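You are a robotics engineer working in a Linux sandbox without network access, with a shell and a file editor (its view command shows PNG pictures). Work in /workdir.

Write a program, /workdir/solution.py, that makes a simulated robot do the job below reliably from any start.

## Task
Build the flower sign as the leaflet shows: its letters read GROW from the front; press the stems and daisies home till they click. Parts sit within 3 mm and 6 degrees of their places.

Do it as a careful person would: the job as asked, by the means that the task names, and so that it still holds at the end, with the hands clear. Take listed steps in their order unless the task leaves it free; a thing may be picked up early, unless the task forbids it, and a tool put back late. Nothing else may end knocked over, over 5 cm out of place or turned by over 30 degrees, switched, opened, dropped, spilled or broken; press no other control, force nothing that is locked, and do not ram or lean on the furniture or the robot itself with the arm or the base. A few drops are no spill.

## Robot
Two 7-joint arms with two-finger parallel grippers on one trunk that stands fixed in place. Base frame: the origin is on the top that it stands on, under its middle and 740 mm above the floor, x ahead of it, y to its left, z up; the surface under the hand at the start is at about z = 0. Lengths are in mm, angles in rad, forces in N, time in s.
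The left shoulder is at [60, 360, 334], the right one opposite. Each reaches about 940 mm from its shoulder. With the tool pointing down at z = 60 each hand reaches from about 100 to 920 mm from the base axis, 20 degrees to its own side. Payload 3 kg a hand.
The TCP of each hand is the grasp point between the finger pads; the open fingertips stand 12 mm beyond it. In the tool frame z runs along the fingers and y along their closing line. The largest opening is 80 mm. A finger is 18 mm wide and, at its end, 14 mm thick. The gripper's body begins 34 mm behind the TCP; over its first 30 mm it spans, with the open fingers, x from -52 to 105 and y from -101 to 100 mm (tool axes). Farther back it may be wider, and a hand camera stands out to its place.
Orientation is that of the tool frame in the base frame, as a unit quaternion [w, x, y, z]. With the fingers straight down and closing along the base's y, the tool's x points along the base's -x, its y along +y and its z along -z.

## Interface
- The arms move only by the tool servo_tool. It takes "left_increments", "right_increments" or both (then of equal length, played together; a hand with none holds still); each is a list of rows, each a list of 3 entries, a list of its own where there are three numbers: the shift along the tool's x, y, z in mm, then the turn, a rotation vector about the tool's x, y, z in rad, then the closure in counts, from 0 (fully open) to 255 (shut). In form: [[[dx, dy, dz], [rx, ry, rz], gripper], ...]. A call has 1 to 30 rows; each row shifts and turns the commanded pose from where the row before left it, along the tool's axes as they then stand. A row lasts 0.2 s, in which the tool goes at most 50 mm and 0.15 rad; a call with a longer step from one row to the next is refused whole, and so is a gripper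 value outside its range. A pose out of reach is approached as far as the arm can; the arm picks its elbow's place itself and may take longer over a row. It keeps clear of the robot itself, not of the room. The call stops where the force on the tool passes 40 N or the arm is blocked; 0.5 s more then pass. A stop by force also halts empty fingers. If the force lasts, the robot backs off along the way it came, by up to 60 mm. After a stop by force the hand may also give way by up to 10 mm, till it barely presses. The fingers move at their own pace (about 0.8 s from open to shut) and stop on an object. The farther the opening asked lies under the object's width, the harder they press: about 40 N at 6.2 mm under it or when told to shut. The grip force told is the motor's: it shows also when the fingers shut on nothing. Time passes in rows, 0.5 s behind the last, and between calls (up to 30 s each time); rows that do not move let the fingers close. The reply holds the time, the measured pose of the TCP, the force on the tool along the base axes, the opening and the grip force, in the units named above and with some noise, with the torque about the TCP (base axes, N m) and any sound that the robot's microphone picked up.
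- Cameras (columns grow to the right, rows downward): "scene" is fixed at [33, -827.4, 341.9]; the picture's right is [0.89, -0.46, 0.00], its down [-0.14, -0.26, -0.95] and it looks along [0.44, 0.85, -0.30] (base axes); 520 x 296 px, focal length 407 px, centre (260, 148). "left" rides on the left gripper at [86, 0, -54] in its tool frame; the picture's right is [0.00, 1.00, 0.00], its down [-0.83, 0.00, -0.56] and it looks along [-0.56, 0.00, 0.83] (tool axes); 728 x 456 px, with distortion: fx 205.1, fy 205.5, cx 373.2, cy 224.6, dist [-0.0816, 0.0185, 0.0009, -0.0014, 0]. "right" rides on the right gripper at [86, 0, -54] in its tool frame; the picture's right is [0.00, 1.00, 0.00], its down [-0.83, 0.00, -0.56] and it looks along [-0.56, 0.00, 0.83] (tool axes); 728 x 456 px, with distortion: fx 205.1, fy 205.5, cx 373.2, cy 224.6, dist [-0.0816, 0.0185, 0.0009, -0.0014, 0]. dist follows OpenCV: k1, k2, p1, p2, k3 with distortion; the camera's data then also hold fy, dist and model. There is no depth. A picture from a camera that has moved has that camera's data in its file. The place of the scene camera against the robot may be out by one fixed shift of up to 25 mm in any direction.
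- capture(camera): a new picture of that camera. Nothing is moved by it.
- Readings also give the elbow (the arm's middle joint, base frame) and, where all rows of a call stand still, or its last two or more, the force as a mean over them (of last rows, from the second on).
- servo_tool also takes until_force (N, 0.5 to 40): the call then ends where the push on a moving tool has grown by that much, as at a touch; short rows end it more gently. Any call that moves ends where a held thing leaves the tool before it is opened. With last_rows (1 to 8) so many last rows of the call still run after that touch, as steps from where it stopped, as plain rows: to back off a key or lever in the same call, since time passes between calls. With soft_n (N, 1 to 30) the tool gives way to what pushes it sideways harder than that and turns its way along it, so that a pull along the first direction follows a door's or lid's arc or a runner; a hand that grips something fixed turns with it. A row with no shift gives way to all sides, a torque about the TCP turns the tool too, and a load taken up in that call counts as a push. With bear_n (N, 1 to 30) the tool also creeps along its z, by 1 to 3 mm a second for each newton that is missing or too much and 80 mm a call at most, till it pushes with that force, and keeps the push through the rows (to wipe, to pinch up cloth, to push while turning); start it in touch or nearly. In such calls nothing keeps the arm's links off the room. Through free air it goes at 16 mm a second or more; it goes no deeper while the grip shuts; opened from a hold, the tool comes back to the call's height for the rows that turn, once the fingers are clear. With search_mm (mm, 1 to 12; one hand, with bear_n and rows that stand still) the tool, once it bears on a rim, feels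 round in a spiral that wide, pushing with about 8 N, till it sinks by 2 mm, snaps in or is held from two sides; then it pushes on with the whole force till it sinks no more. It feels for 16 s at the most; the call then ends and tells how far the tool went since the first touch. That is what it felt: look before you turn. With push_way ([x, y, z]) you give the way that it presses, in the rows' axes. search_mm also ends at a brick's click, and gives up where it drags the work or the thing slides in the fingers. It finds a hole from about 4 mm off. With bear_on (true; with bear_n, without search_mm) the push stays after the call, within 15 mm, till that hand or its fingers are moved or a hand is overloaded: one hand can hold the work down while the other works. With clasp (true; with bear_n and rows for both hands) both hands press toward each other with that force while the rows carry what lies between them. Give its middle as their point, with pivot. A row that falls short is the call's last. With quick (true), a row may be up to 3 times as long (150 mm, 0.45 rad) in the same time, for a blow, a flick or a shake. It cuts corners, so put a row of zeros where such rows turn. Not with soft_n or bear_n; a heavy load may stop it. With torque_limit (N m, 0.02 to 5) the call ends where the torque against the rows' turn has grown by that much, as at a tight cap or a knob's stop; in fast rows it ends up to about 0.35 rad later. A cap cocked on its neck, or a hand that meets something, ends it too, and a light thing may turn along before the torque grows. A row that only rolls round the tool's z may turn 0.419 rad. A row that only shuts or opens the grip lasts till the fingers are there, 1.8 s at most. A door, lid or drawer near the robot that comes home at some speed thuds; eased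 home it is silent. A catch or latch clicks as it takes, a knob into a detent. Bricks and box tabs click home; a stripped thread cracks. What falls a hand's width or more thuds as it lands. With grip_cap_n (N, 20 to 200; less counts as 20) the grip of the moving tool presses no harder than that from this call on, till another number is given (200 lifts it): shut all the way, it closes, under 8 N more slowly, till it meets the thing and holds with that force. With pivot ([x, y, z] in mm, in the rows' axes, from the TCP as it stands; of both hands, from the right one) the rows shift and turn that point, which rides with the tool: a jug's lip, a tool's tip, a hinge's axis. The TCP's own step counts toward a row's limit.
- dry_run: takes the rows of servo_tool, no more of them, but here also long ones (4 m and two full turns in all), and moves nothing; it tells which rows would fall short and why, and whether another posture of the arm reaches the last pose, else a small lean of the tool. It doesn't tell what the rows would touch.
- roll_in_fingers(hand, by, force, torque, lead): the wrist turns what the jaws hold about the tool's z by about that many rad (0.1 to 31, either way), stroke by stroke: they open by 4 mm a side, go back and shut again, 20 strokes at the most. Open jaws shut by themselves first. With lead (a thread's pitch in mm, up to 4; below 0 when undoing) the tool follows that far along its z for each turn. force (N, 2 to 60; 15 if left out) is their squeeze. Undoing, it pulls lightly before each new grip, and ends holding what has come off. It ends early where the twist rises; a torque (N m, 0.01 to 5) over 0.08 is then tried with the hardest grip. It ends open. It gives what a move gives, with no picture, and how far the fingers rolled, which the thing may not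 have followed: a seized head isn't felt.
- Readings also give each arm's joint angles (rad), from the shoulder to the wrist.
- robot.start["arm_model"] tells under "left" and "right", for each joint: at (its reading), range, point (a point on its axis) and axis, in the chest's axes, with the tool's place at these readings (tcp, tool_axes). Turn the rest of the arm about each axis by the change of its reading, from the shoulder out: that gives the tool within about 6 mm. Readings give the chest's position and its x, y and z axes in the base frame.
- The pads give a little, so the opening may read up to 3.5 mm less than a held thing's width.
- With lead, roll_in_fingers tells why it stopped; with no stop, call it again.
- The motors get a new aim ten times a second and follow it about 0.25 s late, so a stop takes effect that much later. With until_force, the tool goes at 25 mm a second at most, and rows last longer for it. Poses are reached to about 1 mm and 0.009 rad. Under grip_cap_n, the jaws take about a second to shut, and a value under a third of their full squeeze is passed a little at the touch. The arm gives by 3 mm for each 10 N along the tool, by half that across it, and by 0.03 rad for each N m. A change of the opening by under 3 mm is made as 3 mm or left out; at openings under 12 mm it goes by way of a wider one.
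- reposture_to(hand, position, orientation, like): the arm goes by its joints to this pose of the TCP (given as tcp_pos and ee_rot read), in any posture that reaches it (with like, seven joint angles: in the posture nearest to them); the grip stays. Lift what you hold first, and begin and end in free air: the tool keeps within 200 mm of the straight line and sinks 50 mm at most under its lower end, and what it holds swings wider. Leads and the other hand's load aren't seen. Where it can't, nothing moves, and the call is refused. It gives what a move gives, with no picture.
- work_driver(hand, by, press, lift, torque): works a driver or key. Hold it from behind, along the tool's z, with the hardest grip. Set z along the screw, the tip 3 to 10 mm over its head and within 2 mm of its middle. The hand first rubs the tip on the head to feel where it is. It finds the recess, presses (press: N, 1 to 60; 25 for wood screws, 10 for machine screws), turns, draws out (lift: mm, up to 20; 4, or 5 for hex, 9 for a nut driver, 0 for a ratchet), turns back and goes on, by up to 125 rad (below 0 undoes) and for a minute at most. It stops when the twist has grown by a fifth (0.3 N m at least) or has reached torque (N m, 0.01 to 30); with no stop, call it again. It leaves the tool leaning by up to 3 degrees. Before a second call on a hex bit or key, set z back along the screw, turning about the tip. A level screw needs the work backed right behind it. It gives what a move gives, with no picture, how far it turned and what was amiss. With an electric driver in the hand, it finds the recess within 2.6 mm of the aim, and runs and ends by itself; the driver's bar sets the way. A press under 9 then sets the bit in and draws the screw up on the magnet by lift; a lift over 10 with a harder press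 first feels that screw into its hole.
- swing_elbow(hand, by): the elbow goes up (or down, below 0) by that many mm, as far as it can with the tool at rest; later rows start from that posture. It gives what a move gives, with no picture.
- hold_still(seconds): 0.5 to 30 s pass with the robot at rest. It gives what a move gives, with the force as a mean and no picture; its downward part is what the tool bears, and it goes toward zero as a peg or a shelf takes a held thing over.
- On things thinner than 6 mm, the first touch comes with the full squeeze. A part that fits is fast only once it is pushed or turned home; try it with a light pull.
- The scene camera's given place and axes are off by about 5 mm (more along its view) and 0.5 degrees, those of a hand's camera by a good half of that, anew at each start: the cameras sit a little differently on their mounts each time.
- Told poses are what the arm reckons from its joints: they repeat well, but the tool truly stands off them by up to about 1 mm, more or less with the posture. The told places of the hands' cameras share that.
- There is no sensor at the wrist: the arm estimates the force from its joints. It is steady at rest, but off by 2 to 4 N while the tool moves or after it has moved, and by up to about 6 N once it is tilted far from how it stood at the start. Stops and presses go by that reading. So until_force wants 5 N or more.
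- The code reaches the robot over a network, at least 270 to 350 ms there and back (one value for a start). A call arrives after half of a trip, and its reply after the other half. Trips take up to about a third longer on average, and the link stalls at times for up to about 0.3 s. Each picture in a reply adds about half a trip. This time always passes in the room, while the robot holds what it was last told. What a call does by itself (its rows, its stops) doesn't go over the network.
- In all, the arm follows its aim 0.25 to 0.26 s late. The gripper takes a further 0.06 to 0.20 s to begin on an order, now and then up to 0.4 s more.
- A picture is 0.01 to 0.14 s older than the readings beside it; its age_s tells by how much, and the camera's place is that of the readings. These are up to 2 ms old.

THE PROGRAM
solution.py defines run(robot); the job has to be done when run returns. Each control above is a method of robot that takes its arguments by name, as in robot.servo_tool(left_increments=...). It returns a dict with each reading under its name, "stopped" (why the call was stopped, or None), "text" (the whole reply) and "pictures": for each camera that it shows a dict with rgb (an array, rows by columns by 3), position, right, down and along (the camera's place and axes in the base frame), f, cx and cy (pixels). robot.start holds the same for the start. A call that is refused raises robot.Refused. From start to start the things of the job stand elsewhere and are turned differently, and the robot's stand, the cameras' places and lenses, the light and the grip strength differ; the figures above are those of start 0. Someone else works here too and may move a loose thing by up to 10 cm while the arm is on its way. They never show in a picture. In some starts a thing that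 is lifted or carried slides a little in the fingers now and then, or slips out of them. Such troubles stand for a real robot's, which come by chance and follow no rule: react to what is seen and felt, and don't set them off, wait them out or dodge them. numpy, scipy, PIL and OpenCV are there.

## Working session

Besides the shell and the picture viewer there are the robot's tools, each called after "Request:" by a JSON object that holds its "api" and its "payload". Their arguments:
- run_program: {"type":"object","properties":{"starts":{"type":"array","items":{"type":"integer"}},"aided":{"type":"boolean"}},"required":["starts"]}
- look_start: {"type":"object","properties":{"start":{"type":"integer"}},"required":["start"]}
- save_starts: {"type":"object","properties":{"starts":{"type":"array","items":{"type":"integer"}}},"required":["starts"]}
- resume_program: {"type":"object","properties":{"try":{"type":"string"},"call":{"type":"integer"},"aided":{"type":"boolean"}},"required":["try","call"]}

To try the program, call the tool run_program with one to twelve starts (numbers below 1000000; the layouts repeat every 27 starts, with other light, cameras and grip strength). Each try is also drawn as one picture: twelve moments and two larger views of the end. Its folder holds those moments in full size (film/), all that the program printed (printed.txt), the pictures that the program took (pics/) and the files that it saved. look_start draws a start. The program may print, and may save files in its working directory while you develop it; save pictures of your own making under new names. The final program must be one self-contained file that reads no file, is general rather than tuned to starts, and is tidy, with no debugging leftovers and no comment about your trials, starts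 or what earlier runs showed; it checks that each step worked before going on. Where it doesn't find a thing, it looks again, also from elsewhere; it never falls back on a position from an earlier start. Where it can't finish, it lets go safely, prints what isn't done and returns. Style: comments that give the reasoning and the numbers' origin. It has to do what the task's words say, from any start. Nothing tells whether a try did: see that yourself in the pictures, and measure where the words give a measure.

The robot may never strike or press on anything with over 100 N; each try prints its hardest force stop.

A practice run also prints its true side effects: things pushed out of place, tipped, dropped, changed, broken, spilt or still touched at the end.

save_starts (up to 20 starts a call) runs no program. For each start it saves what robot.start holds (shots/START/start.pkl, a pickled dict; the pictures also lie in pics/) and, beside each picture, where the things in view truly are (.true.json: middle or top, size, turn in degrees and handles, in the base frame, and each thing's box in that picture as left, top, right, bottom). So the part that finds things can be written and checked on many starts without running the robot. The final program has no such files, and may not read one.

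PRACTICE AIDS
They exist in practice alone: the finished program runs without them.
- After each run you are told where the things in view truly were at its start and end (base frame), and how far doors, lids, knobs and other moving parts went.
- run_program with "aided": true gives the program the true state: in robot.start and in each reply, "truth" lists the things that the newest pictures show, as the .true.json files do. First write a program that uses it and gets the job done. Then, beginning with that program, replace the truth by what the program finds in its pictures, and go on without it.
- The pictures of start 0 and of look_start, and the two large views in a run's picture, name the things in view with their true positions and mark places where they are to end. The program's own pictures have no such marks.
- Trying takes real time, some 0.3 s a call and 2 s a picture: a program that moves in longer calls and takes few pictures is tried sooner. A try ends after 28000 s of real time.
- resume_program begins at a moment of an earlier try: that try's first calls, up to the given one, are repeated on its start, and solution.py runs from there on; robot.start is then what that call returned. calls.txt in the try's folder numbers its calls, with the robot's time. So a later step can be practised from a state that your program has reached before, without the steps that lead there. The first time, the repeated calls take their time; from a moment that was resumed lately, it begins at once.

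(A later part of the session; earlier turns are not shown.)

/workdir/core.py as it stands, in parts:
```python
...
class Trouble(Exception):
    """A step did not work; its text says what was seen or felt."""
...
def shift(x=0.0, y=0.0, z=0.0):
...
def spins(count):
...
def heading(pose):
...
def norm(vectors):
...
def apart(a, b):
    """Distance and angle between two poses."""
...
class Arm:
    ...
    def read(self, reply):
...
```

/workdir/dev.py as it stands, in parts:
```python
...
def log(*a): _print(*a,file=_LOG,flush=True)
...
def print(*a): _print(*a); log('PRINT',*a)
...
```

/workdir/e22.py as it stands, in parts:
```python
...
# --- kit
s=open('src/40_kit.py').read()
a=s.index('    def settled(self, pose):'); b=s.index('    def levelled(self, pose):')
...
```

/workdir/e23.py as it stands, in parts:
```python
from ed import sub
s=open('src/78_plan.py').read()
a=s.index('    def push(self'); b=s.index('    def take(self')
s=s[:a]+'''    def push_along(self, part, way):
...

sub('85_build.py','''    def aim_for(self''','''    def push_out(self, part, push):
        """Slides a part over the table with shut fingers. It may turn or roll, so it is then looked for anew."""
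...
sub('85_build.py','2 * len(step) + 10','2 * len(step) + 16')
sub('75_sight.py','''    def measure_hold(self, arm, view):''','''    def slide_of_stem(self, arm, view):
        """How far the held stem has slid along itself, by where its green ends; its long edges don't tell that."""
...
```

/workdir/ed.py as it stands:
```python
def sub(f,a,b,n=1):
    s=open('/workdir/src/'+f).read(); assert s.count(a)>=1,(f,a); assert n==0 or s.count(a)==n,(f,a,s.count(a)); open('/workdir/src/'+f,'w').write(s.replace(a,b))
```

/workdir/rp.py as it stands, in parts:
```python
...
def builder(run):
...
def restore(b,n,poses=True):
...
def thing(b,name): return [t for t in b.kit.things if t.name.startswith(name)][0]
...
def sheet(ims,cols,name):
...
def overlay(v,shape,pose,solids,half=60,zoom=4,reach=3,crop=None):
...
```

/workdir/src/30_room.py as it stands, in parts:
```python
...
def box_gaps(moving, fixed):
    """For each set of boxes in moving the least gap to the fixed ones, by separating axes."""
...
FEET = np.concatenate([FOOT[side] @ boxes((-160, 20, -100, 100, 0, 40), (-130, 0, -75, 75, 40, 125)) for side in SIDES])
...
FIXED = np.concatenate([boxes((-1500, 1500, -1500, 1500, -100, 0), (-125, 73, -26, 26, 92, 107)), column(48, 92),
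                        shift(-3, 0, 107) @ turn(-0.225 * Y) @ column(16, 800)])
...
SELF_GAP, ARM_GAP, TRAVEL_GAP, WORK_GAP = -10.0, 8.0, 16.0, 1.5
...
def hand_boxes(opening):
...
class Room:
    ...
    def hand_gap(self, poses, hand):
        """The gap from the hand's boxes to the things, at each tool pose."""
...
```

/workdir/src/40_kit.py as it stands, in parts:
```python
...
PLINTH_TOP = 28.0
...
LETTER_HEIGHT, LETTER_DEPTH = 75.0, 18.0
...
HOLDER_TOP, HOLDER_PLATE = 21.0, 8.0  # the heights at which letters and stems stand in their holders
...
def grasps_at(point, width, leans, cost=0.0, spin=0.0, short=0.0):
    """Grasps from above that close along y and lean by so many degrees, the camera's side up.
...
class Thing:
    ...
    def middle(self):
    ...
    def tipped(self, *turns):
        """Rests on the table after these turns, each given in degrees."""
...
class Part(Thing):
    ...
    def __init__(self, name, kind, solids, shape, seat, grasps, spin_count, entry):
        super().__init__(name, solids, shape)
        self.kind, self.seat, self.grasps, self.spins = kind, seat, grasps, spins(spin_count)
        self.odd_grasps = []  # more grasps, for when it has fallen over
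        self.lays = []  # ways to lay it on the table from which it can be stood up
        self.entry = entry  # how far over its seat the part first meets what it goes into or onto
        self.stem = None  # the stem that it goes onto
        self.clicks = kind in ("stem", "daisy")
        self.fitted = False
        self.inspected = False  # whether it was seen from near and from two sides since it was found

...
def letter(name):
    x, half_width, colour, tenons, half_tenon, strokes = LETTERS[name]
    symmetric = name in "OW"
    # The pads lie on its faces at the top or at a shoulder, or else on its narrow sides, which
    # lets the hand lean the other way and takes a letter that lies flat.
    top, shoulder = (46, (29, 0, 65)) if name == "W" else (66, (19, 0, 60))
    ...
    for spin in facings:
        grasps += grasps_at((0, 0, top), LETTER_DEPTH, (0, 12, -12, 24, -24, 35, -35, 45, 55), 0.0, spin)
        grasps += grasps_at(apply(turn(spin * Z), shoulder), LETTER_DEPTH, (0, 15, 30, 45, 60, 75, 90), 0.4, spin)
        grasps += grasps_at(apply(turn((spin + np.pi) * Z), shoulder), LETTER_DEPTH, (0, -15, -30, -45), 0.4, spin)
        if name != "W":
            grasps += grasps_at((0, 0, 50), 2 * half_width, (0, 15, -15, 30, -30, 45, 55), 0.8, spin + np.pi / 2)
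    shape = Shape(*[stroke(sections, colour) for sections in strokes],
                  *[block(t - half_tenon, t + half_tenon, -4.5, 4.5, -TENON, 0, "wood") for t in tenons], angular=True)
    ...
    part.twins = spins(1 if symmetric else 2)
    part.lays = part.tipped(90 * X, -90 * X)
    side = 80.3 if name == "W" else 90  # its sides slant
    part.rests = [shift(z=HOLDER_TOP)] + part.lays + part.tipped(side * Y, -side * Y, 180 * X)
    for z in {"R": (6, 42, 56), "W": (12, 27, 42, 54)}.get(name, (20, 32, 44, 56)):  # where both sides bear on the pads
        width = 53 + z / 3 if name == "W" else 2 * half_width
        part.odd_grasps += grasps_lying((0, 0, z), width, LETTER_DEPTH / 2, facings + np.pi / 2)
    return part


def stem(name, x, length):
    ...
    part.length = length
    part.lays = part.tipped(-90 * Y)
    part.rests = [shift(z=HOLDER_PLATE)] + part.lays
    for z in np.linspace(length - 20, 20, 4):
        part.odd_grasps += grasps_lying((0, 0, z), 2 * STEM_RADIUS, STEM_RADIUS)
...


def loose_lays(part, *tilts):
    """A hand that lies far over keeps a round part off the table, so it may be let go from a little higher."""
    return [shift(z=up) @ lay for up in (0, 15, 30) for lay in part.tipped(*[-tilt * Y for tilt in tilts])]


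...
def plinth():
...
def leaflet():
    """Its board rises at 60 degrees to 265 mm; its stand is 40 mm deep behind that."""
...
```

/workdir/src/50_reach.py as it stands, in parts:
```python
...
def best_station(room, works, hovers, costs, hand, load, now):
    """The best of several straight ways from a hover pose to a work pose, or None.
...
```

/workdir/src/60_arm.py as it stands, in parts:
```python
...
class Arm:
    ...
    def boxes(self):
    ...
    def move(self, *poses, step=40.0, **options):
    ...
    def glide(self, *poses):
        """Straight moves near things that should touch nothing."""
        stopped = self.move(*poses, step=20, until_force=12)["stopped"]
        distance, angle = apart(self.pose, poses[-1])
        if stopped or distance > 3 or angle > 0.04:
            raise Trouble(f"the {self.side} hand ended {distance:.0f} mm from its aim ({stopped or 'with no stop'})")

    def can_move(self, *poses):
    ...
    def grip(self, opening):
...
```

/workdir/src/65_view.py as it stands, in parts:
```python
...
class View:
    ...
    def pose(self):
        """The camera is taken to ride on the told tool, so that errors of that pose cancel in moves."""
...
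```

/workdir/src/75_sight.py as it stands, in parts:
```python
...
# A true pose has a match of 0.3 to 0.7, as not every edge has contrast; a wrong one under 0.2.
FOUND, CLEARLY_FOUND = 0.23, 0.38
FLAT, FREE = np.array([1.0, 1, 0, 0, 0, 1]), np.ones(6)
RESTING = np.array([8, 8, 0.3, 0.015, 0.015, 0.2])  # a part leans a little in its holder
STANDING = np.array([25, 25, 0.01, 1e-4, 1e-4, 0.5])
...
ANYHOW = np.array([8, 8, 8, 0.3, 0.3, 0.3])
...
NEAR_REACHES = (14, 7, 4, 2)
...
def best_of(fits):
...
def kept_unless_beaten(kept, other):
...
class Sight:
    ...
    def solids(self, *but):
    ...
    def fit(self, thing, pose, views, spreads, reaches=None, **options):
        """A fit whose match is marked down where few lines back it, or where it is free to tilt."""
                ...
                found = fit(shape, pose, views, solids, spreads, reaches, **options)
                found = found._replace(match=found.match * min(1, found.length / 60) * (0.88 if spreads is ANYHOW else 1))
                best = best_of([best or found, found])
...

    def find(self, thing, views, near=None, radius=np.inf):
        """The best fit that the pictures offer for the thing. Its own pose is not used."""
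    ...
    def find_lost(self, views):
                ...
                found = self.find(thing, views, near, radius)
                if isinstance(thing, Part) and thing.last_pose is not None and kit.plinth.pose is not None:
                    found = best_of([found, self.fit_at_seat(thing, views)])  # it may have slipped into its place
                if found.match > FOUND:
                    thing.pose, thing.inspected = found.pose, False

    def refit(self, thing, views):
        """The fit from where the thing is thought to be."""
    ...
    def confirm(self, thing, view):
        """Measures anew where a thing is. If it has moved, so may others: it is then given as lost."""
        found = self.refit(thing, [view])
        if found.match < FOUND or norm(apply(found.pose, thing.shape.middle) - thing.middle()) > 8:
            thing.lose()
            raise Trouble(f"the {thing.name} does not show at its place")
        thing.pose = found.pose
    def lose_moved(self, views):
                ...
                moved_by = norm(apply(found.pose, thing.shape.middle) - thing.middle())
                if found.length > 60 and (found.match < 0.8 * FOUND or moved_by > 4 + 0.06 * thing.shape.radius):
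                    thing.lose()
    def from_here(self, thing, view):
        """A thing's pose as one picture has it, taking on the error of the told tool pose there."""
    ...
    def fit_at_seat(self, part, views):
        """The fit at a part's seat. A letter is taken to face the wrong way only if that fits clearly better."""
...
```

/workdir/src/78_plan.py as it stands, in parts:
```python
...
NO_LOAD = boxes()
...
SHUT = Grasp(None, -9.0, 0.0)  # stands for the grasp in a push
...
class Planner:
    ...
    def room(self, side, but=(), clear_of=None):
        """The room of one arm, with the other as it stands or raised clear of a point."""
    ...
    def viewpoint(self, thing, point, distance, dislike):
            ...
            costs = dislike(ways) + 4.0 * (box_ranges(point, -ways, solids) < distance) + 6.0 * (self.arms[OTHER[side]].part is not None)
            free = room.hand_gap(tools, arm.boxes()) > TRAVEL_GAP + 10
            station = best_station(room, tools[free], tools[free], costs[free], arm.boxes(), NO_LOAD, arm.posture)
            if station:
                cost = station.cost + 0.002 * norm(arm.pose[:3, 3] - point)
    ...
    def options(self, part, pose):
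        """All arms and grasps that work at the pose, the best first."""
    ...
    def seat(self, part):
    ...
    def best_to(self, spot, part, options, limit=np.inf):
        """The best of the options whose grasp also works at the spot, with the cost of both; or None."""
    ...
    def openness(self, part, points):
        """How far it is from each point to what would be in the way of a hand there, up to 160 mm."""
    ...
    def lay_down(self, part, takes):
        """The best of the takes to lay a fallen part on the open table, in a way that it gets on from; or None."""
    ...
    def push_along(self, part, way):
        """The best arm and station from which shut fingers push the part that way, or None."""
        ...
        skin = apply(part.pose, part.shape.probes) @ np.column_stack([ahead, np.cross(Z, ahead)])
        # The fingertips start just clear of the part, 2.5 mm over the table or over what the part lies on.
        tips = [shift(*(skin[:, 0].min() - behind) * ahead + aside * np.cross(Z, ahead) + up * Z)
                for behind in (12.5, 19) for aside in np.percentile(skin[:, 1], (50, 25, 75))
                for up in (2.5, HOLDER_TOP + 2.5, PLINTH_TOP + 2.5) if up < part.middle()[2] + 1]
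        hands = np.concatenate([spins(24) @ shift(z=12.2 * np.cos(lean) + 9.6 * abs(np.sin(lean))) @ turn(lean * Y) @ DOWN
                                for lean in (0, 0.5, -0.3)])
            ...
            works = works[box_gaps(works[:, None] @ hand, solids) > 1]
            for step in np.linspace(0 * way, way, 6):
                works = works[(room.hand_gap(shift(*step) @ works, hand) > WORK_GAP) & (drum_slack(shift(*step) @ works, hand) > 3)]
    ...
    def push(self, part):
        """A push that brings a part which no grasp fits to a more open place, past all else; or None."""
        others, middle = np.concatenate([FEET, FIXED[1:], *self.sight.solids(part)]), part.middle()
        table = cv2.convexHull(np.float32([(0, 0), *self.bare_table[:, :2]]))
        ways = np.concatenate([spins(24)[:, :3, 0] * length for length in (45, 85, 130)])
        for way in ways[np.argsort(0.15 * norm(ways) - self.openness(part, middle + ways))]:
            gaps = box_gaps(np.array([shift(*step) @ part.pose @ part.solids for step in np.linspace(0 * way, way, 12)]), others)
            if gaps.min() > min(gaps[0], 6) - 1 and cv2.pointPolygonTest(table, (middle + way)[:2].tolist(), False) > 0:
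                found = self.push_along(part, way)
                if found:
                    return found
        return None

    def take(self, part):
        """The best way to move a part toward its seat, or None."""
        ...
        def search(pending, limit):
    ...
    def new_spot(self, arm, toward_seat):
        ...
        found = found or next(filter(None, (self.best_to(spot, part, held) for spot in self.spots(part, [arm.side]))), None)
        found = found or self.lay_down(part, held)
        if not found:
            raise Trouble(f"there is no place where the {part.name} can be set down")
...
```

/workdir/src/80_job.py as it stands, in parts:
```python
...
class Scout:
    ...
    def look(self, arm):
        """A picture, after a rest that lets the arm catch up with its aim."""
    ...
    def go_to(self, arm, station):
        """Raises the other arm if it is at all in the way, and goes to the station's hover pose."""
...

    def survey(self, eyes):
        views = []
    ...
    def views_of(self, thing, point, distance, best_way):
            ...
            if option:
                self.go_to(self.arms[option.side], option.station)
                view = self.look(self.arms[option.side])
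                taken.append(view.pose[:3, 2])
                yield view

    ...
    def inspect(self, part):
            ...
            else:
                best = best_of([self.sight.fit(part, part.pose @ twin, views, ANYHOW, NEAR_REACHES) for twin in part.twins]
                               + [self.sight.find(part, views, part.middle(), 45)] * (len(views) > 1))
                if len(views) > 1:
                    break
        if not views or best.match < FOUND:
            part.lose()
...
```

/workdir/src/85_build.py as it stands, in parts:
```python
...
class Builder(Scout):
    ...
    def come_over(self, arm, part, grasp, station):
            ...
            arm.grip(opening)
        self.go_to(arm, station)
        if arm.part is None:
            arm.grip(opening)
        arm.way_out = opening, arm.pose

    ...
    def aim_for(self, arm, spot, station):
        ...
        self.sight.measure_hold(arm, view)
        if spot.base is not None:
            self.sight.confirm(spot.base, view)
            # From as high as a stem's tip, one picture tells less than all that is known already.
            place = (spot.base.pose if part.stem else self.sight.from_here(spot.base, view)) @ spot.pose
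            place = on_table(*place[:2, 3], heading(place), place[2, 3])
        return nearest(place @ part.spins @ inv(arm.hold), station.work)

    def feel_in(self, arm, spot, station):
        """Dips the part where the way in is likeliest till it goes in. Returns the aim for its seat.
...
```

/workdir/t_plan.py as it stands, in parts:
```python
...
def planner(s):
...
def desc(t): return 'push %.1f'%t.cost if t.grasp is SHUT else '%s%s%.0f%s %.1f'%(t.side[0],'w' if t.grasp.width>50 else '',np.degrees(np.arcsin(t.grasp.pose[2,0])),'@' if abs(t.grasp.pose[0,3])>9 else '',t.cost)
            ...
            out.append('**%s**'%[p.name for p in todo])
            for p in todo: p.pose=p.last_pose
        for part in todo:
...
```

```bash
cd /workdir; (OMP_NUM_THREADS=1 timeout 200 python3 t_plan.py 15 > o4.txt 2>&1 &); python3 - <<'E'
from rp import *
import re
run='033_start155'; b=builder(run); ims=[]
L=open(f'runs/{run}/log.txt').read().split('\n')
ns=[int(re.search(r'view(\d+)',l).group(1)) for l in L[589:614] if 'view' in l]; print(ns)
for n in ns[:3]:
    v=restore(b,n); s=thing(b,'long stem'); pose=s.pose if s.pose is not None else pose
    ims.append(overlay(v,s.shape,pose,b.sight.solids(s),half=80,zoom=3))
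sheet(ims,3,'a')
E
grep -n "does not show\|keep to its way" runs/033_start1{11,15,22,39,41,48}/log.txt; cat src/70_fit.py | sed -n 1,110p
```

```text
[80, 81, 82]
runs/033_start115/log.txt:541:PRINT Setback: the right arm does not keep to its way
# --------------------------------------------------------------------------------------------
# Fitting shapes to pictures. A twist is a small shift and turn (six numbers) in some frame.
# --------------------------------------------------------------------------------------------

STEP = 0.5  # px between samples across a line
# How far a told tool pose is off from one posture to the next: "up to about 1 mm".
POSTURE_ERROR = np.array([0.6, 0.6, 0.6, 0.0015, 0.0015, 0.0015])
# How far a camera is off its mount: "a good half" of 5 mm and 0.5 degrees, and more along its view.
MOUNT_ERROR = np.array([3.0, 3.0, 5.0, 0.008, 0.008, 0.008])


def twisted(twist):
    return shift(*twist[:3]) @ turn(twist[3:])


def twist_of(pose):
    return np.append(pose[:3, 3], turn_vector(pose))


def find_edges(lines, pose, reach):
    """For each point of the lines: how many px across it the picture shows its edge, and how plainly.

    An edge is a steep change that has the right colours on its two sides.
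    """
    view, across = lines.view, lines.across[:, None]
    offsets = np.arange(-reach - 4, reach + 4.01, STEP)
    track = view.pixels(apply(pose, lines.points))[:, None] + offsets[:, None] * across
    along = across @ [[0, 1], [-1, 0]]
    rgb = sum(sample(view.rgb, track + aside * along) for aside in (-1, 0, 1)) / 3
    light = rgb @ np.full(3, 1 / 3, np.float32)
    slope = norm(np.roll(rgb, -1, axis=1) - np.roll(rgb, 1, axis=1)) / (light.mean(axis=1, keepdims=True) + 20)
    chances = view.chances(rgb, shade=0.5)
    behind, ahead = (chances[np.arange(len(rgb)), :, colour] for colour in (lines.behind, lines.ahead))
    behind, ahead = (np.where(colour[:, None] < 0, 1 - 0.7 * other, own)
                     for colour, own, other in ((lines.behind, behind, ahead), (lines.ahead, ahead, behind)))
    behind, ahead = ((np.roll(chance, 3 * way, axis=1) + np.roll(chance, 6 * way, axis=1)) / 2
                     for chance, way in ((behind, 1), (ahead, -1)))
    # A hole is told by being darker than what is round it.
    darkening = np.clip(8 * np.log((np.roll(light, 2, axis=1) + 8) / (np.roll(light, -2, axis=1) + 8)), -1, 1)
    behind = np.where(lines.behind[:, None] == COLOUR_NUMBER["dark"], np.maximum(-darkening, 0), behind)
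    ahead = np.where(lines.ahead[:, None] == COLOUR_NUMBER["dark"], np.maximum(darkening, 0), ahead)
    peaks = (slope >= np.roll(slope, 1, axis=1)) & (slope >= np.roll(slope, -1, axis=1)) & (np.abs(offsets) <= reach)
    plain = peaks * slope / (slope + 0.1) * (0.1 + 0.9 * behind) * (0.1 + 0.9 * ahead)
    best = np.argmax(plain / (1 + (offsets / reach) ** 2), axis=1)
    near = np.clip(best[:, None] + np.arange(-2, 3), 0, len(offsets) - 1)
    weights = np.take_along_axis(slope, near, axis=1) ** 2 + 1e-9
    weights -= 0.9 * weights.min(axis=1, keepdims=True)
    # Blur makes the brighter side of an edge spread, by up to 0.4 px.
    before, after = np.take_along_axis(light, np.clip(best[:, None] + [-5, 5], 0, len(offsets) - 1), axis=1).T + 1
    spread = 0.4 * (after - before) / (after + before)
    return dot(weights, offsets[near]) / weights.sum(axis=1) + spread, plain[np.arange(len(rgb)), best]


def edge_rates(lines, pose, frame):
    """By how many px each point moves across its line for a twist of the shape in that frame."""
    points = apply(pose, lines.points)
    pixels = lines.view.pixels(points + 0.1 * np.vstack([np.zeros(3), frame[:3, :3].T])[:, None])
    pull = dot(pixels[1:] - pixels[0], lines.across).T / 0.1
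    return np.hstack([pull, np.cross(apply(inv(frame), points), pull)])


def solve_twists(equations, spreads, offsets, scale):
    """The twists that best meet the edges, are small against their spreads and undo the offsets.

    Each equation stands for one picture: rates for the twists, rates for the error of the arm's
    posture (None if that doesn't enter), the edges' offsets and their weights. Edges that
    disagree by much more than the scale lose their say. Returns the twists and their spreads.
    """
    count = len(spreads)
    spreads = np.concatenate([spreads] + [POSTURE_ERROR] * len(equations))
    rates = []
    for i, (shared, own, _, _) in enumerate(equations):
        rates.append(np.pad(shared, ((0, 0), (0, len(spreads) - count))))
        if own is not None:
            rates[-1][:, count + 6 * i:count + 6 * i + 6] = own
    rates = np.concatenate(rates) * spreads
    misses, weights = (np.concatenate([equation[k] for equation in equations]) for k in (2, 3))
    prior = -np.pad(offsets, (0, len(spreads) - count)) / spreads
    twists = np.zeros(len(spreads))
    for width in (3 * scale, 1.5 * scale, scale, scale):
        # Neighbouring points err alike, so each counts as if it were good to about 1 px only.
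        weighted = rates.T * weights / (1 + ((misses - rates @ twists) / width) ** 2) ** 2 / max(1, scale ** 2)
        spread = np.linalg.inv(weighted @ rates + np.eye(len(spreads)))
        twists = spread @ (weighted @ misses + prior)
    return (twists * spreads)[:count], (np.sqrt(np.diag(spread)) * spreads)[:count]


# A fit: the pose, the share of the lines that the pictures confirm, how many px of line that is
# out of, and how uncertain the pose is.
Fit = namedtuple("Fit", "pose match length spread")


def fit(shape, pose, views, solids, spreads, reaches=(6, 3, 2), frame=None, held=False):
    """Moves a shape till its lines lie on the pictures' edges; spreads say how far it may go.

    The spreads count in the frame, which is level at the shape's origin if none is given.
    """
    frame = on_table(*pose[:2, 3], 0, pose[2, 3]) if frame is None else frame
    start, spread, match, length = pose, np.array(spreads, float), 0.0, 0.0
    for reach in reaches:
        seen = [lines for lines in (lines_of(shape, pose, view, solids) for view in views) if len(lines.points) > 3]
        views = [lines.view for lines in seen]
        if not seen:
            return Fit(pose, 0.0, 0.0, spread)
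        edges = [find_edges(lines, pose, reach) for lines in seen]
        rates = [edge_rates(lines, pose, frame) for lines in seen]
        twist, spread = solve_twists([(rate, None if held else edge_rates(lines, pose, lines.view.tool), *edge)
                                      for lines, rate, edge in zip(seen, rates, edges)],
                                     spreads, twist_of(inv(frame) @ pose @ inv(start) @ frame), 0.3 + reach / 6)
        pose = frame @ twisted(twist) @ inv(frame) @ pose
```

View /workdir/v/a.png

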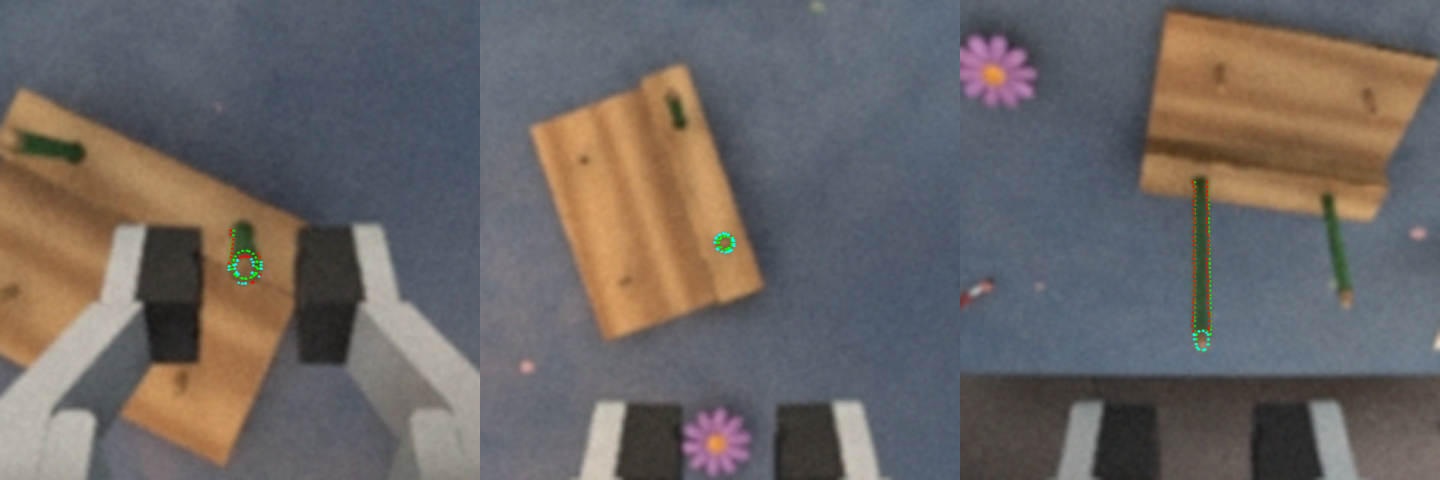

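```bash
cd /workdir; cat o4.txt | tail -3; python3 - <<'E'
from ed import sub
# 1 W grasps
sub('40_kit.py','''        grasps += grasps_at((0, 0, top), LETTER_DEPTH, (0, 12, -12, 24, -24, 35, -35, 45, 55), 0.0, spin)
''','''        grasps += grasps_at((0, 0, top), LETTER_DEPTH, (0, 12, -12), 0.0, spin)
        if name == "W":  # its middle is low, so a leaning palm would meet its outer strokes
            grasps += grasps_at((0, 0, top), LETTER_DEPTH, (24, -24), 0.1, spin, short=4.5)
        else:
            grasps += grasps_at((0, 0, top), LETTER_DEPTH, (24, -24, 35, -35, 45, 55), 0.0, spin)
            grasps += grasps_at((0, 0, 50), 2 * half_width, (0, 15, -15, 30, -30, 45, 55), 0.8, spin + np.pi / 2)
''')
sub('40_kit.py','''        if name != "W":
            grasps += grasps_at((0, 0, 50), 2 * half_width, (0, 15, -15, 30, -30, 45, 55), 0.8, spin + np.pi / 2)
    shape''','''    shape''')
# 5 lays
sub('40_kit.py','''    part.lays = part.tipped(90 * X, -90 * X)
    side = 80.3 if name == "W" else 90  # its sides slant
    part.rests = [shift(z=HOLDER_TOP)] + part.lays + part.tipped(side * Y, -side * Y, 180 * X)
''','''    side = 80.3 if name == "W" else 90  # its sides slant
    part.rests = [shift(z=HOLDER_TOP)] + part.tipped(90 * X, -90 * X, side * Y, -side * Y, 180 * X)
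    part.lays = shift(z=3) @ part.tipped(90 * X, -90 * X)
''')
sub('40_kit.py','''    part.lays = part.tipped(-90 * Y)
    part.rests = [shift(z=HOLDER_PLATE)] + part.lays
''','''    part.rests = [shift(z=HOLDER_PLATE)] + part.tipped(-90 * Y)
    part.lays = shift(z=3) @ part.tipped(-90 * Y)
''')
sub('40_kit.py','for up in (0, 15, 30) for lay','for up in (3, 15, 30) for lay')
sub('40_kit.py','''self.lays = []  # ways to lay it on the table from which it can be stood up''','''self.lays = []  # ways to lay it on the table, with a little to spare, from which it can be stood up''')
sub('78_plan.py','''        found = found or self.lay_down(part, held)
''','''        found = found or self.lay_down(part, held) or self.best_to(self.seat(part), part, held)
''')
# 2 confirm
sub('75_sight.py','''        found = self.refit(thing, [view])
        if found.match < FOUND or norm(''','''        found = self.refit(thing, [view])
        if found.length < ENOUGH_LINE and found.match < FOUND:  # it is hidden or seen end on, which tells nothing
            return
        if found.match < 0.8 * FOUND or norm(''')
sub('75_sight.py','min(1, found.length / 60)','min(1, found.length / ENOUGH_LINE)')
sub('75_sight.py','if found.length > 60 and','if found.length > ENOUGH_LINE and')
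sub('75_sight.py','''FOUND, CLEARLY_FOUND = 0.23, 0.38
''','''FOUND, CLEARLY_FOUND = 0.23, 0.38
ENOUGH_LINE = 60  # px of a thing's lines that have to be in view for a match to mean much
''')
# 3 keep the last pose
sub('75_sight.py','''                if isinstance(thing, Part) and thing.last_pose is not None and kit.plinth.pose is not None:
                    found = best_of([found, self.fit_at_seat(thing, views)])  # it may have slipped into its place
''','''                if isinstance(thing, Part) and thing.last_pose is not None:  # it may not have moved, or have slipped home
                    found = kept_unless_beaten(self.fit(thing, thing.last_pose, views, RESTING, NEAR_REACHES), found)
                    found = found if kit.plinth.pose is None else best_of([found, self.fit_at_seat(thing, views)])
''')
# 4 grazing
sub('85_build.py','''        if spot.base is not None:
            self.sight.confirm(spot.base, view)
            # From as high as a stem's tip, one picture tells less than all that is known already.
            place = (spot.base.pose if part.stem else self.sight.from_here(spot.base, view)) @ spot.pose
''','''        if spot.base is not None:
            # A view that grazes the base's top misleads, and one from as high as a stem's tip tells
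            # less than all that is known already.
            grazing = view.pose[2, 3] < PLINTH_TOP + 45
            if not grazing:
                self.sight.confirm(spot.base, view)
            place = (spot.base.pose if grazing or part.stem else self.sight.from_here(spot.base, view)) @ spot.pose
''')
# 6 open fingers for looking
sub('78_plan.py','''            free = room.hand_gap(tools, arm.boxes()) > TRAVEL_GAP + 10
            station = best_station(room, tools[free], tools[free], costs[free], arm.boxes(), NO_LOAD, arm.posture)
''','''            hand = hand_boxes(80) if arm.part is None else arm.boxes()  # empty fingers open, to be out of the picture
            free = room.hand_gap(tools, hand) > TRAVEL_GAP + 10
            station = best_station(room, tools[free], tools[free], costs[free], hand, NO_LOAD, arm.posture)
''')
sub('80_job.py','''                self.go_to(self.arms[option.side], option.station)
                view = self.look(self.arms[option.side])
                taken.append(view.pose[:3, 2])
''','''                view = self.look_from(self.arms[option.side], option.station)
                taken.append(view.pose[:3, 2])
''')
sub('80_job.py','''                self.go_to(arm, station)
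                arm.grip(80)
                views.append(self.look(arm))
''','''                views.append(self.look_from(arm, station))
''')
sub('80_job.py','''    def survey(self, eyes):''','''    def look_from(self, arm, station):
        self.go_to(arm, station)
        if arm.part is None:
            arm.grip(80)
        return self.look(arm)

    def survey(self, eyes):''')
# 8 glide retry
sub('60_arm.py','''        stopped = self.move(*poses, step=20, until_force=12)["stopped"]
        distance, angle = apart(self.pose, poses[-1])
        if stopped or distance > 3 or angle > 0.04:
            raise Trouble(f"the {self.side} hand ended {distance:.0f} mm from its aim ({stopped or 'with no stop'})")
''','''        for way in (poses, poses[-1:]):  # with its wrist nearly straight the arm lags, and needs a second go
            stopped = self.move(*way, step=20, until_force=12)["stopped"]
            distance, angle = apart(self.pose, poses[-1])
            if stopped:
                break
            if distance < 3 and angle < 0.04:
                return
        raise Trouble(f"the {self.side} hand {'met something' if stopped else 'ended'} {distance:.0f} mm from its aim")
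''')
# 9 inspect
sub('80_job.py','''                best = best_of([self.sight.fit(part, part.pose @ twin, views, ANYHOW, NEAR_REACHES) for twin in part.twins]
                               + [self.sight.find(part, views, part.middle(), 45)] * (len(views) > 1))
                if len(views) > 1:
                    break
''','''                best = best_of(self.sight.fit(part, part.pose @ twin, views, ANYHOW, NEAR_REACHES) for twin in part.twins)
                if len(views) > 1:
                    best = kept_unless_beaten(best, self.sight.find(part, views, part.middle(), 45))
                    break
''')
E
grep -n "lays" src/*.py | cut -c1-160; sed -n 175,250p src/40_kit.py
```

```text
src/40_kit.py:73:        self.lays = []  # ways to lay it on the table, with a little to spare, from which it can be stood up
src/40_kit.py:136:    part.lays = shift(z=3) @ part.tipped(90 * X, -90 * X)
src/40_kit.py:154:    part.lays = shift(z=3) @ part.tipped(-90 * Y)
src/40_kit.py:160:def loose_lays(part, *tilts):
src/40_kit.py:174:    part.lays = loose_lays(part, 78, 105)
src/40_kit.py:191:    part.lays = loose_lays(part, 38, 60, 78)
src/78_plan.py:210:        for lay, place, spin in itertools.product(part.lays, sum(places.values(), []), spins(6)):
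    part.odd_grasps = grasps_lying((0, 0, 23), 35.0, 12) + grasps_at((0, 0, 21), 35.0, (135, 155, 180, -160, -148), 1.5, short=13)
    return part


def daisy(colour, on):
    grasps = grasps_at((0, 0, 15), 46.0, (0,)) + grasps_at((0, 0, 17), 46.0, (-24, -15, 15, 30, 45, 52))
    grasps += grasps_at((0, 0, 17), 46.0, (-30, 53), 0.4, short=4)  # with the pads' ends, for right beside an arm's foot
    petal = lathe([(1.8, 4), (3.9, 10), (4.9, 15), (3.8, 19.9), (0.9, 23.4)], colour, sides=8)
    petal = moved(shift(z=14.1) @ np.diag([1, 1, 0.9, 1]) @ turn(np.pi / 2 * Y), petal)
    shape = Shape(lathe([(6.3, 0), (6.3, 11)], "leaf", sides=12), lathe([(6.1, 16.6), (4.9, 17.8), (2.4, 18.6)], "amber", sides=16),
                  *[moved(spin, petal) for spin in spins(10)])
    part = Part(colour + " daisy", "daisy", boxes((-22, 22, -22, 22, 9.5, 18.5), (-6.3, 6.3, -6.3, 6.3, 0, 9.5)), shape,
                on.seat @ shift(z=on.length - TIP_LENGTH), grasps, 40, TIP_LENGTH)
    part.stem, part.twins = on, spins(30)[:3]
    part.rests += part.tipped(-38 * Y, 180 * X)
    # One that lies on its face is taken by its cup, and let go on its rim so that it tips back onto the cup.
    part.lays = loose_lays(part, 38, 60, 78)
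    part.odd_grasps = grasps_at((0, 0, 15), 46.0, (-60, -45, -30, 60, 75, 90), 1.0, short=4)
    for lean in (130, 145, 160, 180, -160, -148):
        part.odd_grasps += grasps_at((0, 0, 3), 12.6, [lean], 1.5, short=12 + (10 * abs(np.sin(np.radians(lean))) - 6) / -np.cos(np.radians(lean)))
    return part


def plinth():
    top = PLINTH_TOP
    slots = [block(x + t - half - 0.5, x + t + half + 0.5, -4.85, 4.85, top, top + 0.02, "dark")
             for x, _, _, tenons, half, _ in LETTERS.values() for t in tenons]
    holes = [moved(shift(x), lathe([(4.3, top), (4.3, top + 0.02)], "dark", sides=16)) for x in (-175, 175)]
    span = (-205, 205, -45, 45, 0, top)
    return Thing("plinth", boxes(span), Shape(block(*span, "wood"), *slots, *holes, angular=True), spins(2))


def letter_holder():
    """A board with two grooves for the tenons."""
    span = (-90, 90, -55, 55, 0, HOLDER_TOP)
    grooves = [block(-88, 88, y - 5.3, y + 5.3, HOLDER_TOP, HOLDER_TOP + 0.02, "dark") for y in (-35, 35)]
    return Thing("letter holder", boxes(span), Shape(block(*span, "wood"), *grooves, angular=True))


def flower_holder():
    """A plate with a bar that has holes for the stems, and two pegs."""
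    spans = [(-75, 75, -55, 25, 0, HOLDER_PLATE), (-75, 75, 25, 55, 0, 28),
             (-44.5, -39.5, -30.5, -25.5, 8, 28), (39.5, 44.5, -30.5, -25.5, 8, 28)]
    holes = [moved(shift(x, 40), lathe([(4.8, 28), (4.8, 28.02)], "dark", sides=16)) for x in (-40, 40)]
    return Thing("flower holder", boxes(*spans), Shape(*[block(*span, "wood") for span in spans], *holes, angular=True), spins(2))


def leaflet():
    """Its board rises at 60 degrees to 265 mm; its stand is 40 mm deep behind that."""
    board = shift(y=-97) @ turn(np.radians(60) * X)
    solids = np.concatenate([board @ boxes((-210, 210, 0, 306, -30, 0)), boxes((-210, 210, 56, 97, 0, 265))])
    return Thing("leaflet", solids, Shape(moved(board, block(-210, 210, 0, 306, -2, 0, "white"))))


class Kit:
    def __init__(self):
        self.plinth, self.leaflet = plinth(), leaflet()
        self.letter_holder, self.flower_holder = letter_holder(), flower_holder()
        self.letters = [letter(name) for name in LETTERS]
        self.stems = [stem("long stem", -175.0, 133.0), stem("short stem", 175.0, 98.0)]
        self.pots = [pot("pot for the long stem", self.stems[0]), pot("pot for the short stem", self.stems[1])]
        self.daisies = [daisy("white", self.stems[0]), daisy("purple", self.stems[1])]
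        self.steps = [self.letters, self.stems, self.pots, self.daisies]  # in the leaflet's order
        self.parts = sum(self.steps, [])
        self.things = [self.plinth, self.letter_holder, self.flower_holder, self.leaflet] + self.parts

    @functools.cache
    def sign_with(self, parts):
        """The plinth and these parts in it as one shape."""
        borne = [moved(part.seat, body) for part in parts for body in part.shape.lofts]
        return Shape(*self.plinth.shape.lofts, *borne, angular=True)

    def solids(self, but=()):
        return [thing.pose @ thing.solids for thing in self.things if thing.pose is not None and thing not in but]
```

```bash
cd /workdir; python3 - <<'E'
from ed import sub
sub('78_plan.py','''        # The fingertips start just clear of the part, 2.5 mm over the table or over what the part lies on.
        tips = [shift(*(skin[:, 0].min() - behind) * ahead + aside * np.cross(Z, ahead) + up * Z)
                for behind in (12.5, 19) for aside in np.percentile(skin[:, 1], (50, 25, 75))
                for up in (2.5, HOLDER_TOP + 2.5, PLINTH_TOP + 2.5) if up < part.middle()[2] + 1]
''','''        rear, middle = skin[:, 0].min(), part.middle() @ np.cross(Z, ahead)
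        if np.any(skin[skin[:, 0] < rear + 3, 1] @ np.ones(1) > 1e9):
            return None
''') if 0 else None
E
cat t77.py; grep -n "probes" src/35_shapes.py src/72_search.py; cat o4.txt
```

```text
"""planner on fallen parts: t77.py kind seed count"""
from t_plan import *
kind,seed,count=sys.argv[1],int(sys.argv[2]),int(sys.argv[3]); only=sys.argv[4:] and list(map(int,sys.argv[4].split(',')))
def case(i):
    rng=np.random.default_rng([seed,i]); s=int(rng.integers(27)); P=planner(s); kit=P.kit
    step=[st for st in kit.steps if st[0].kind==kind][0]; part=step[rng.integers(len(step))]
    for st in kit.steps[:kit.steps.index(step)]:
        for p in st: p.fitted=True
    for p in step: p.fitted=p is not part and rng.random()<0.5
    if kind=='letter' and part.name in 'RO' and 0: pass
    a,b=part.middle(),pose_of(P.seat(part))[:3,3]
    solids=np.concatenate([FEET,FIXED[1:],*P.sight.solids(part)])
    for _ in range(500):
        f=0 if rng.random()<0.4 else rng.random(); at=a+f*(b-a)+rng.normal(size=3)*(40 if f==0 else 90)
        k=rng.choice(len(part.rests)-1,p={'letter':[.4,.4,.09,.09,.02],'stem':[1],'pot':[.7,.3],'daisy':[.5,.5]}[kind])+1
        rest=part.rests[k]; pose=on_table(at[0],at[1],rng.uniform(0,7))@shift(*-apply(rest,part.shape.middle)*[1,1,0])@rest
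        if kind!='letter': pose=pose@turn(rng.uniform(0,7)*Z)
        if -40<at[0]<660 and box_gaps((pose@part.solids)[None],solids)[0]>0: break
    part.pose=pose; gap=box_gaps((pose@part.solids)[None],solids)[0]
    return s,P,part,k,gap
if __name__=='__main__':
  good=0
  for i in only or range(count):
    s,P,part,k,gap=case(i); t0=time.time(); out=[]; at=part.middle()[:2].round()
    for n in range(5):
        take=P.take(part)
        if take is None: out.append('**NONE**'); break
        part.pose=pose_of(take.spot)
        if kind=='daisy' and not take.spot.is_seat and not part.is_upright():
            lv=part.levelled(part.pose); part.pose=on_table(*lv[:2,3],heading(lv@inv(part.tipped(-np.degrees(np.arccos(lv[2,2]))*Y)[0])))@part.rests[1]
        out.append(desc(take)+('' if take.spot.is_seat else ' >'+(take.spot.base.name[0] if take.spot.base else 't' if part.is_upright() else 'lay')))
        if take.spot.is_seat: good+=1; break
    else: out.append('**LOOP**')
    print(i,'L%d'%s,part.name[:14],'rest',k,at,'gap %.0f'%gap,' | '.join(out),'%.0fs'%(time.time()-t0),flush=True)
  print('good',good)
src/35_shapes.py:52:    """Triangles, points along the edges that may show as lines, and probes spread over the skin.
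src/35_shapes.py:94:        self.probes = (mix[:, None] @ self.triangles[self.probe_faces])[:, 0]
src/72_search.py:8:        self.probes, self.normals = shape.probes[colours == colour], shape.normals[shape.probe_faces[colours == colour]]
src/72_search.py:24:            probes = (poses[:, :3, :3] @ self.random.choice(self.probes, len(rows))[..., None])[..., 0] + poses[:, :3, 3]
src/72_search.py:26:            far = (probes[:, 2] - eye[2]) / np.minimum(rays[:, 2], -1e-3)
src/72_search.py:27:            poses[:, :2, 3] += (eye + far[:, None] * rays - probes)[:, :2]
src/72_search.py:33:        points = self.probes @ poses[:, :3, :3].transpose(0, 2, 1) + poses[:, None, :3, 3]
src/72_search.py:47:        marks = self.probes[::7] @ poses[order, :3, :3].transpose(0, 2, 1) + poses[order, None, :3, 3]
Traceback (most recent call last):
  File "/workdir/t_plan.py", line 26, in <module>
    take=P.take(part)
  File "<string>", line 1844, in take
  File "<string>", line 1716, in options
TypeError: 'NoneType' object is not subscriptable
```

```bash
cd /workdir; python3 - <<'E'
from ed import sub
sub('78_plan.py','''        # The fingertips start just clear of the part, 2.5 mm over the table or over what the part lies on.
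        tips = [shift(*(skin[:, 0].min() - behind) * ahead + aside * np.cross(Z, ahead) + up * Z)
                for behind in (12.5, 19) for aside in np.percentile(skin[:, 1], (50, 25, 75))
                for up in (2.5, HOLDER_TOP + 2.5, PLINTH_TOP + 2.5) if up < part.middle()[2] + 1]
''','''        rear, middle = skin[:, 0].min(), part.middle() @ np.cross(Z, ahead)
        # The fingertips start just clear of the part, 2.5 mm over the table or over what the part lies on,
        # and behind a side that is square enough to the way for them not to glance off.
        tips = [shift(*(rear - behind) * ahead + aside * np.cross(Z, ahead) + up * Z)
                for behind in (12.5, 19) for aside in middle + np.array([0, -10, 10])
                for up in (2.5, HOLDER_TOP + 2.5, PLINTH_TOP + 2.5)
                if up < part.middle()[2] + 1 and np.any((np.abs(skin[:, 1] - aside) < 7) & (skin[:, 0] < rear + 11))]
''')
sub('78_plan.py','''        """A push that brings a part which no grasp fits to a more open place, past all else; or None."""
''','''        """A push, past all else, that brings a part to where a grasp fits it or at least to more room; or None."""
''')
sub('78_plan.py','''        ways = np.concatenate([spins(24)[:, :3, 0] * length for length in (45, 85, 130)])
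        for way in ways[np.argsort(0.15 * norm(ways) - self.openness(part, middle + ways))]:
            gaps = box_gaps(np.array([shift(*step) @ part.pose @ part.solids for step in np.linspace(0 * way, way, 12)]), others)
            if gaps.min() > min(gaps[0], 6) - 1 and cv2.pointPolygonTest(table, (middle + way)[:2].tolist(), False) > 0:
                found = self.push_along(part, way)
                if found:
                    return found
        return None
''','''        ways = np.concatenate([spins(24)[:, :3, 0] * length for length in (45, 85, 130, 190, 260)])
        pushes = []
        for way in ways[np.argsort(0.15 * norm(ways) - self.openness(part, middle + ways))]:
            gaps = box_gaps(np.array([shift(*step) @ part.pose @ part.solids for step in np.linspace(0 * way, way, 16)]), others)
            if gaps.min() > min(gaps[0], 6) - 1 and cv2.pointPolygonTest(table, (middle + way)[:2].tolist(), False) > 0:
                pushes += filter(None, [found := self.push_along(part, way)])
                if found and self.options(part, found.spot.pose):
                    return found
                if len(pushes) > 7:
                    break
        return pushes[0] if pushes else None
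''')
sub('78_plan.py','for step in np.linspace(0 * way, way, 6):','for step in np.linspace(0 * way, way, 8):')
s=open('t_plan.py').read()
s=s.replace("for p in todo: p.pose=p.last_pose","for p in todo: p.pose=p.last_pose if p.pose is None else p.pose")
open('t_plan.py','w').write(s)
E
cat > t83.py <<'E'
from rp import *
import t_plan
run='033_start147'; b=builder(run); v=restore(b,52); s=thing(b,'long stem')
for n in (53,55,56,72,96):
    v=restore(b,n)
    if s.pose is None: continue
    P=b.planner; P.bare_table=t_plan.planner(12).bare_table; t0=time.time()
    for k in range(4):
        t=P.take(s)
        if t is None: print('none'); break
        print(n,s.middle().round(),np.round(s.pose[:2,2],2),'push' if t.grasp is SHUT else desc(t),(t.spot.pose[:3,3]-s.pose[:3,3]).round(),t.station.work[:3,3].round(),'%.0fs'%(time.time()-t0))
        if t.grasp is not SHUT: break
        s.pose=t.spot.pose
E
(OMP_NUM_THREADS=1 timeout 250 python3 t_plan.py 15,16 > o4.txt 2>&1 &) ; OMP_NUM_THREADS=1 timeout 250 python3 t83.py; cat o4.txt
```

```text
none
55 [350. 395.   4.] [-0.3   0.95] push [ 0. 85.  0.] [360. 319.  18.] 1s
55 [350. 480.   4.] [-0.3   0.95] l-45@ 4.8 [-545. -417.    9.] [332. 537.  18.] 2s
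```

```bash
cd /workdir; cat > t84.py <<'E'
from rp import *
import t_plan
run='033_start147'; b=builder(run); s=thing(b,'long stem')
for n in (53,54,70,73,95):
    v=restore(b,n)
    if s.pose is None: continue
    P=b.planner; P.bare_table=t_plan.planner(12).bare_table; t0=time.time()
    print(n,s.middle().round(),np.round(s.pose[:3,2],2),'gap',box_gaps((s.pose@s.solids)[None],np.concatenate(P.sight.solids(s))))
    for k in range(4):
        t=P.take(s)
        if t is None: print('none'); break
        print('  ','push' if t.grasp is SHUT else desc(t),(t.spot.pose[:3,3]-s.pose[:3,3]).round(),t.station.work[:3,3].round(),'%.0fs'%(time.time()-t0))
        if t.grasp is not SHUT: break
        s.pose=t.spot.pose
E
OMP_NUM_THREADS=1 timeout 250 python3 t84.py; cat o4.txt
```

```text
53 [359. 367.   4.] [-0.28  0.96 -0.  ] gap [-1.36]
none
54 [359. 367.   4.] [-0.28  0.96 -0.  ] gap [-1.36]
none
70 [368. 378.   4.] [-0.31  0.95  0.  ] gap [4.36]
   push [  0. -45.   0.] [358. 460.  15.] 1s
   push [  -0. -190.    0.] [358. 415.  18.] 3s
   l90@ 9.1 [197. -80.   3.] [383.  99.  14.] 7s
73 [371. 370.   4.] [ 0.31 -0.95  0.  ] gap [8.16]
   push [  0. -45.   0.] [361. 453.  15.] 1s
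   push [ 0. 45.  0.] [381. 250.  18.] 3s
   push [  0. -45.   0.] [361. 453.  15.] 4s
   push [ 0. 45.  0.] [381. 250.  18.] 6s
95 [371. 371.   4.] [ 0.31 -0.95  0.  ] gap [7.53]
   push [  0. -45.   0.] [361. 454.  15.] 1s
   push [ 0. 45.  0.] [381. 251.  18.] 3s
   push [  0. -45.   0.] [361. 454.  15.] 4s
   push [ 0. 45.  0.] [381. 251.  18.] 6s
```

```bash
cd /workdir; python3 - <<'E'
from ed import sub
sub('78_plan.py','''                if len(pushes) > 7:
                    break
        return pushes[0] if pushes else None
''','''        return max(pushes, key=lambda push: norm(push.spot.pose[:3, 3] - part.pose[:3, 3]), default=None)
''')
sub('78_plan.py','ways = np.concatenate([spins(24)[:, :3, 0] * length','ways = np.concatenate([spins(36)[:, :3, 0] * length')
sub('78_plan.py','''"""A push, past all else, that brings a part to where a grasp fits it or at least to more room; or None."""''','''"""A push, past all else, that brings a part to where a grasp fits it, or else the longest one; or None."""''')
E
OMP_NUM_THREADS=1 timeout 280 python3 t84.py; cat o4.txt
```

```text
53 [359. 367.   4.] [-0.28  0.96 -0.  ] gap [-1.36]
none
54 [359. 367.   4.] [-0.28  0.96 -0.  ] gap [-1.36]
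none
70 [368. 378.   4.] [-0.31  0.95  0.  ] gap [4.36]
   push [  8. -44.   0.] [354. 461.  15.] 2s
none
73 [371. 370.   4.] [ 0.31 -0.95  0.  ] gap [8.16]
   push [  8. -44.   0.] [356. 454.  15.] 2s
   push [-8. 44.  0.] [403. 244.  15.] 3s
   push [  8. -44.   0.] [356. 454.  15.] 5s
   push [-8. 44.  0.] [403. 244.  15.] 7s
95 [371. 371.   4.] [ 0.31 -0.95  0.  ] gap [7.53]
   push [  8. -44.   0.] [356. 455.  15.] 2s
   push [-8. 44.  0.] [403. 245.  15.] 3s
   push [  8. -44.   0.] [356. 455.  15.] 5s
   push [-8. 44.  0.] [403. 245.  15.] 7s
15 R l12 3.3 | G l55 3.3 | O l24 1.8 | W l12 1.2 | l l30 1.7 | s r0 0.1 | pl l45 2.6 | ps l52 9.6 | **['white daisy', 'purple daisy']** | **white daisy** | p r0 0.8 50s 
16 G l24 1.5 | R r0 0.8 | W l0 0.9 | O l12 1.4 | l r30 1.3 | s l0 0.3 | pl l0 3.2 RELAY | pl l45 2.2 | ps r45 2.0 | w r0 1.2 | p l-15 1.8 13s 
```

```bash
cd /workdir; cat t44.py | head -40; cat > t85.py <<'E'
from rp import *
import t_plan
run='033_start147'; b=builder(run); part=thing(b,'long stem'); v=restore(b,73); self=P=b.planner; P.bare_table=t_plan.planner(12).bare_table
others, middle = np.concatenate([FEET, FIXED[1:], *self.sight.solids(part)]), part.middle()
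print(b.kit.plinth.pose[:2,3],b.kit.leaflet.pose[:2,3],np.degrees(heading(b.kit.leaflet.pose)))
for a in (-100,-90,-80,-70,80,90,100,110):
  for L in (45,85,130,190):
    way=L*np.array([np.cos(np.radians(a)),np.sin(np.radians(a)),0])
    gaps = box_gaps(np.array([shift(*step) @ part.pose @ part.solids for step in np.linspace(0 * way, way, 16)]), others)
    f=P.push_along(part,way)
    print(a,L,'gap %.0f'%gaps.min(),f and (f.side,f.station.work[:3,3].round()),len(P.options(part,shift(*way)@part.pose)))
E
OMP_NUM_THREADS=1 timeout 280 python3 t85.py
```

```text
from t_plan import *
def why(P,part,pose,grasps):
  for side in SIDES:
    for grasp in grasps:
        works = part.levelled(pose) @ part.spins @ grasp.pose; works = works[works[:, 2, 2] < 0.1]
        if not len(works): continue
        room = P.room(side, but=[part], clear_of=pose[:3, 3]); hand=hand_boxes(openings_for(grasp)[-1])
        g=drum_slack(works,hand)+SELF_GAP; h=room.hand_gap(works,hand)
        up=np.min([room.hand_gap(shift(z=u)@works,hand) for u in range(0,200,20)],axis=0)
        ok=(g>SELF_GAP)&(up>WORK_GAP); best=-99; n=0
        if ok.any():
            q,c=postures_for(side,works[ok]); q=q[joint_room(q).min(axis=1)>JOINT_MARGIN]; n=len(q)
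            if n: best=room.arm_slack(q[:1500],hand).max()
        st=P.station(side,part,pose,grasp)
        print(side[0],'lean %.0f'%np.degrees(np.arcsin(grasp.pose[2,0])),'guard ok',(g>SELF_GAP).sum(),'best hand gap %.1f, with way up %.1f'%(h[g>SELF_GAP].max(initial=-99),up[g>SELF_GAP].max(initial=-99)),'n',ok.sum(),'postures',n,'slack %.1f'%best,st and round(st.cost,1))
if __name__=='__main__':
  for s in (15,17):
    P=planner(s); kit=P.kit
    for p in kit.parts[:8]: p.fitted=True
    print(s,[p.pose[:3,3] for p in kit.daisies],pose_of(P.seat(kit.daisies[0]))[:3,3])
    why(P,kit.daisies[0],kit.daisies[0].pose,kit.daisies[0].grasps)
  P=planner(23); kit=P.kit
  for p in kit.parts[:6]: p.fitted=True
  print(pose_of(P.seat(kit.pots[0]))[:3,3],kit.plinth.pose[:3,3],np.degrees(heading(kit.plinth.pose)),kit.leaflet.pose[:3,3],np.degrees(heading(kit.leaflet.pose)))
  why(P,kit.pots[0],pose_of(P.seat(kit.pots[0])),kit.pots[0].grasps[5:])
[276.23 251.88] [519.77 374.49] -81.59576917393434
-100 45 gap 5 None 0
-100 85 gap 1 None 0
-100 130 gap -2 None 0
-100 190 gap -7 None 2
-90 45 gap 8 ('left', array([361., 453.,  15.])) 0
-90 85 gap 8 None 0
-90 130 gap 8 None 0
-90 190 gap 8 None 3
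-80 45 gap 8 ('left', array([356., 454.,  15.])) 0
-80 85 gap 8 None 0
-80 130 gap 8 None 0
-80 190 gap 8 None 4
-70 45 gap 8 None 0
-70 85 gap 8 None 0
-70 130 gap 8 None 0
-70 190 gap 2 None 0
80 45 gap 8 None 0
80 85 gap 8 None 0
80 130 gap -5 None 0
80 190 gap -19 None 4
90 45 gap 6 None 0
90 85 gap 7 None 0
90 130 gap 7 None 1
90 190 gap 7 None 9
100 45 gap 3 None 0
100 85 gap 3 None 0
100 130 gap 4 None 1
100 190 gap 4 None 9
110 45 gap -2 ('left', array([400., 290.,  18.])) 0
110 85 gap -3 None 3
110 130 gap -4 None 13
110 190 gap -5 None 27
```

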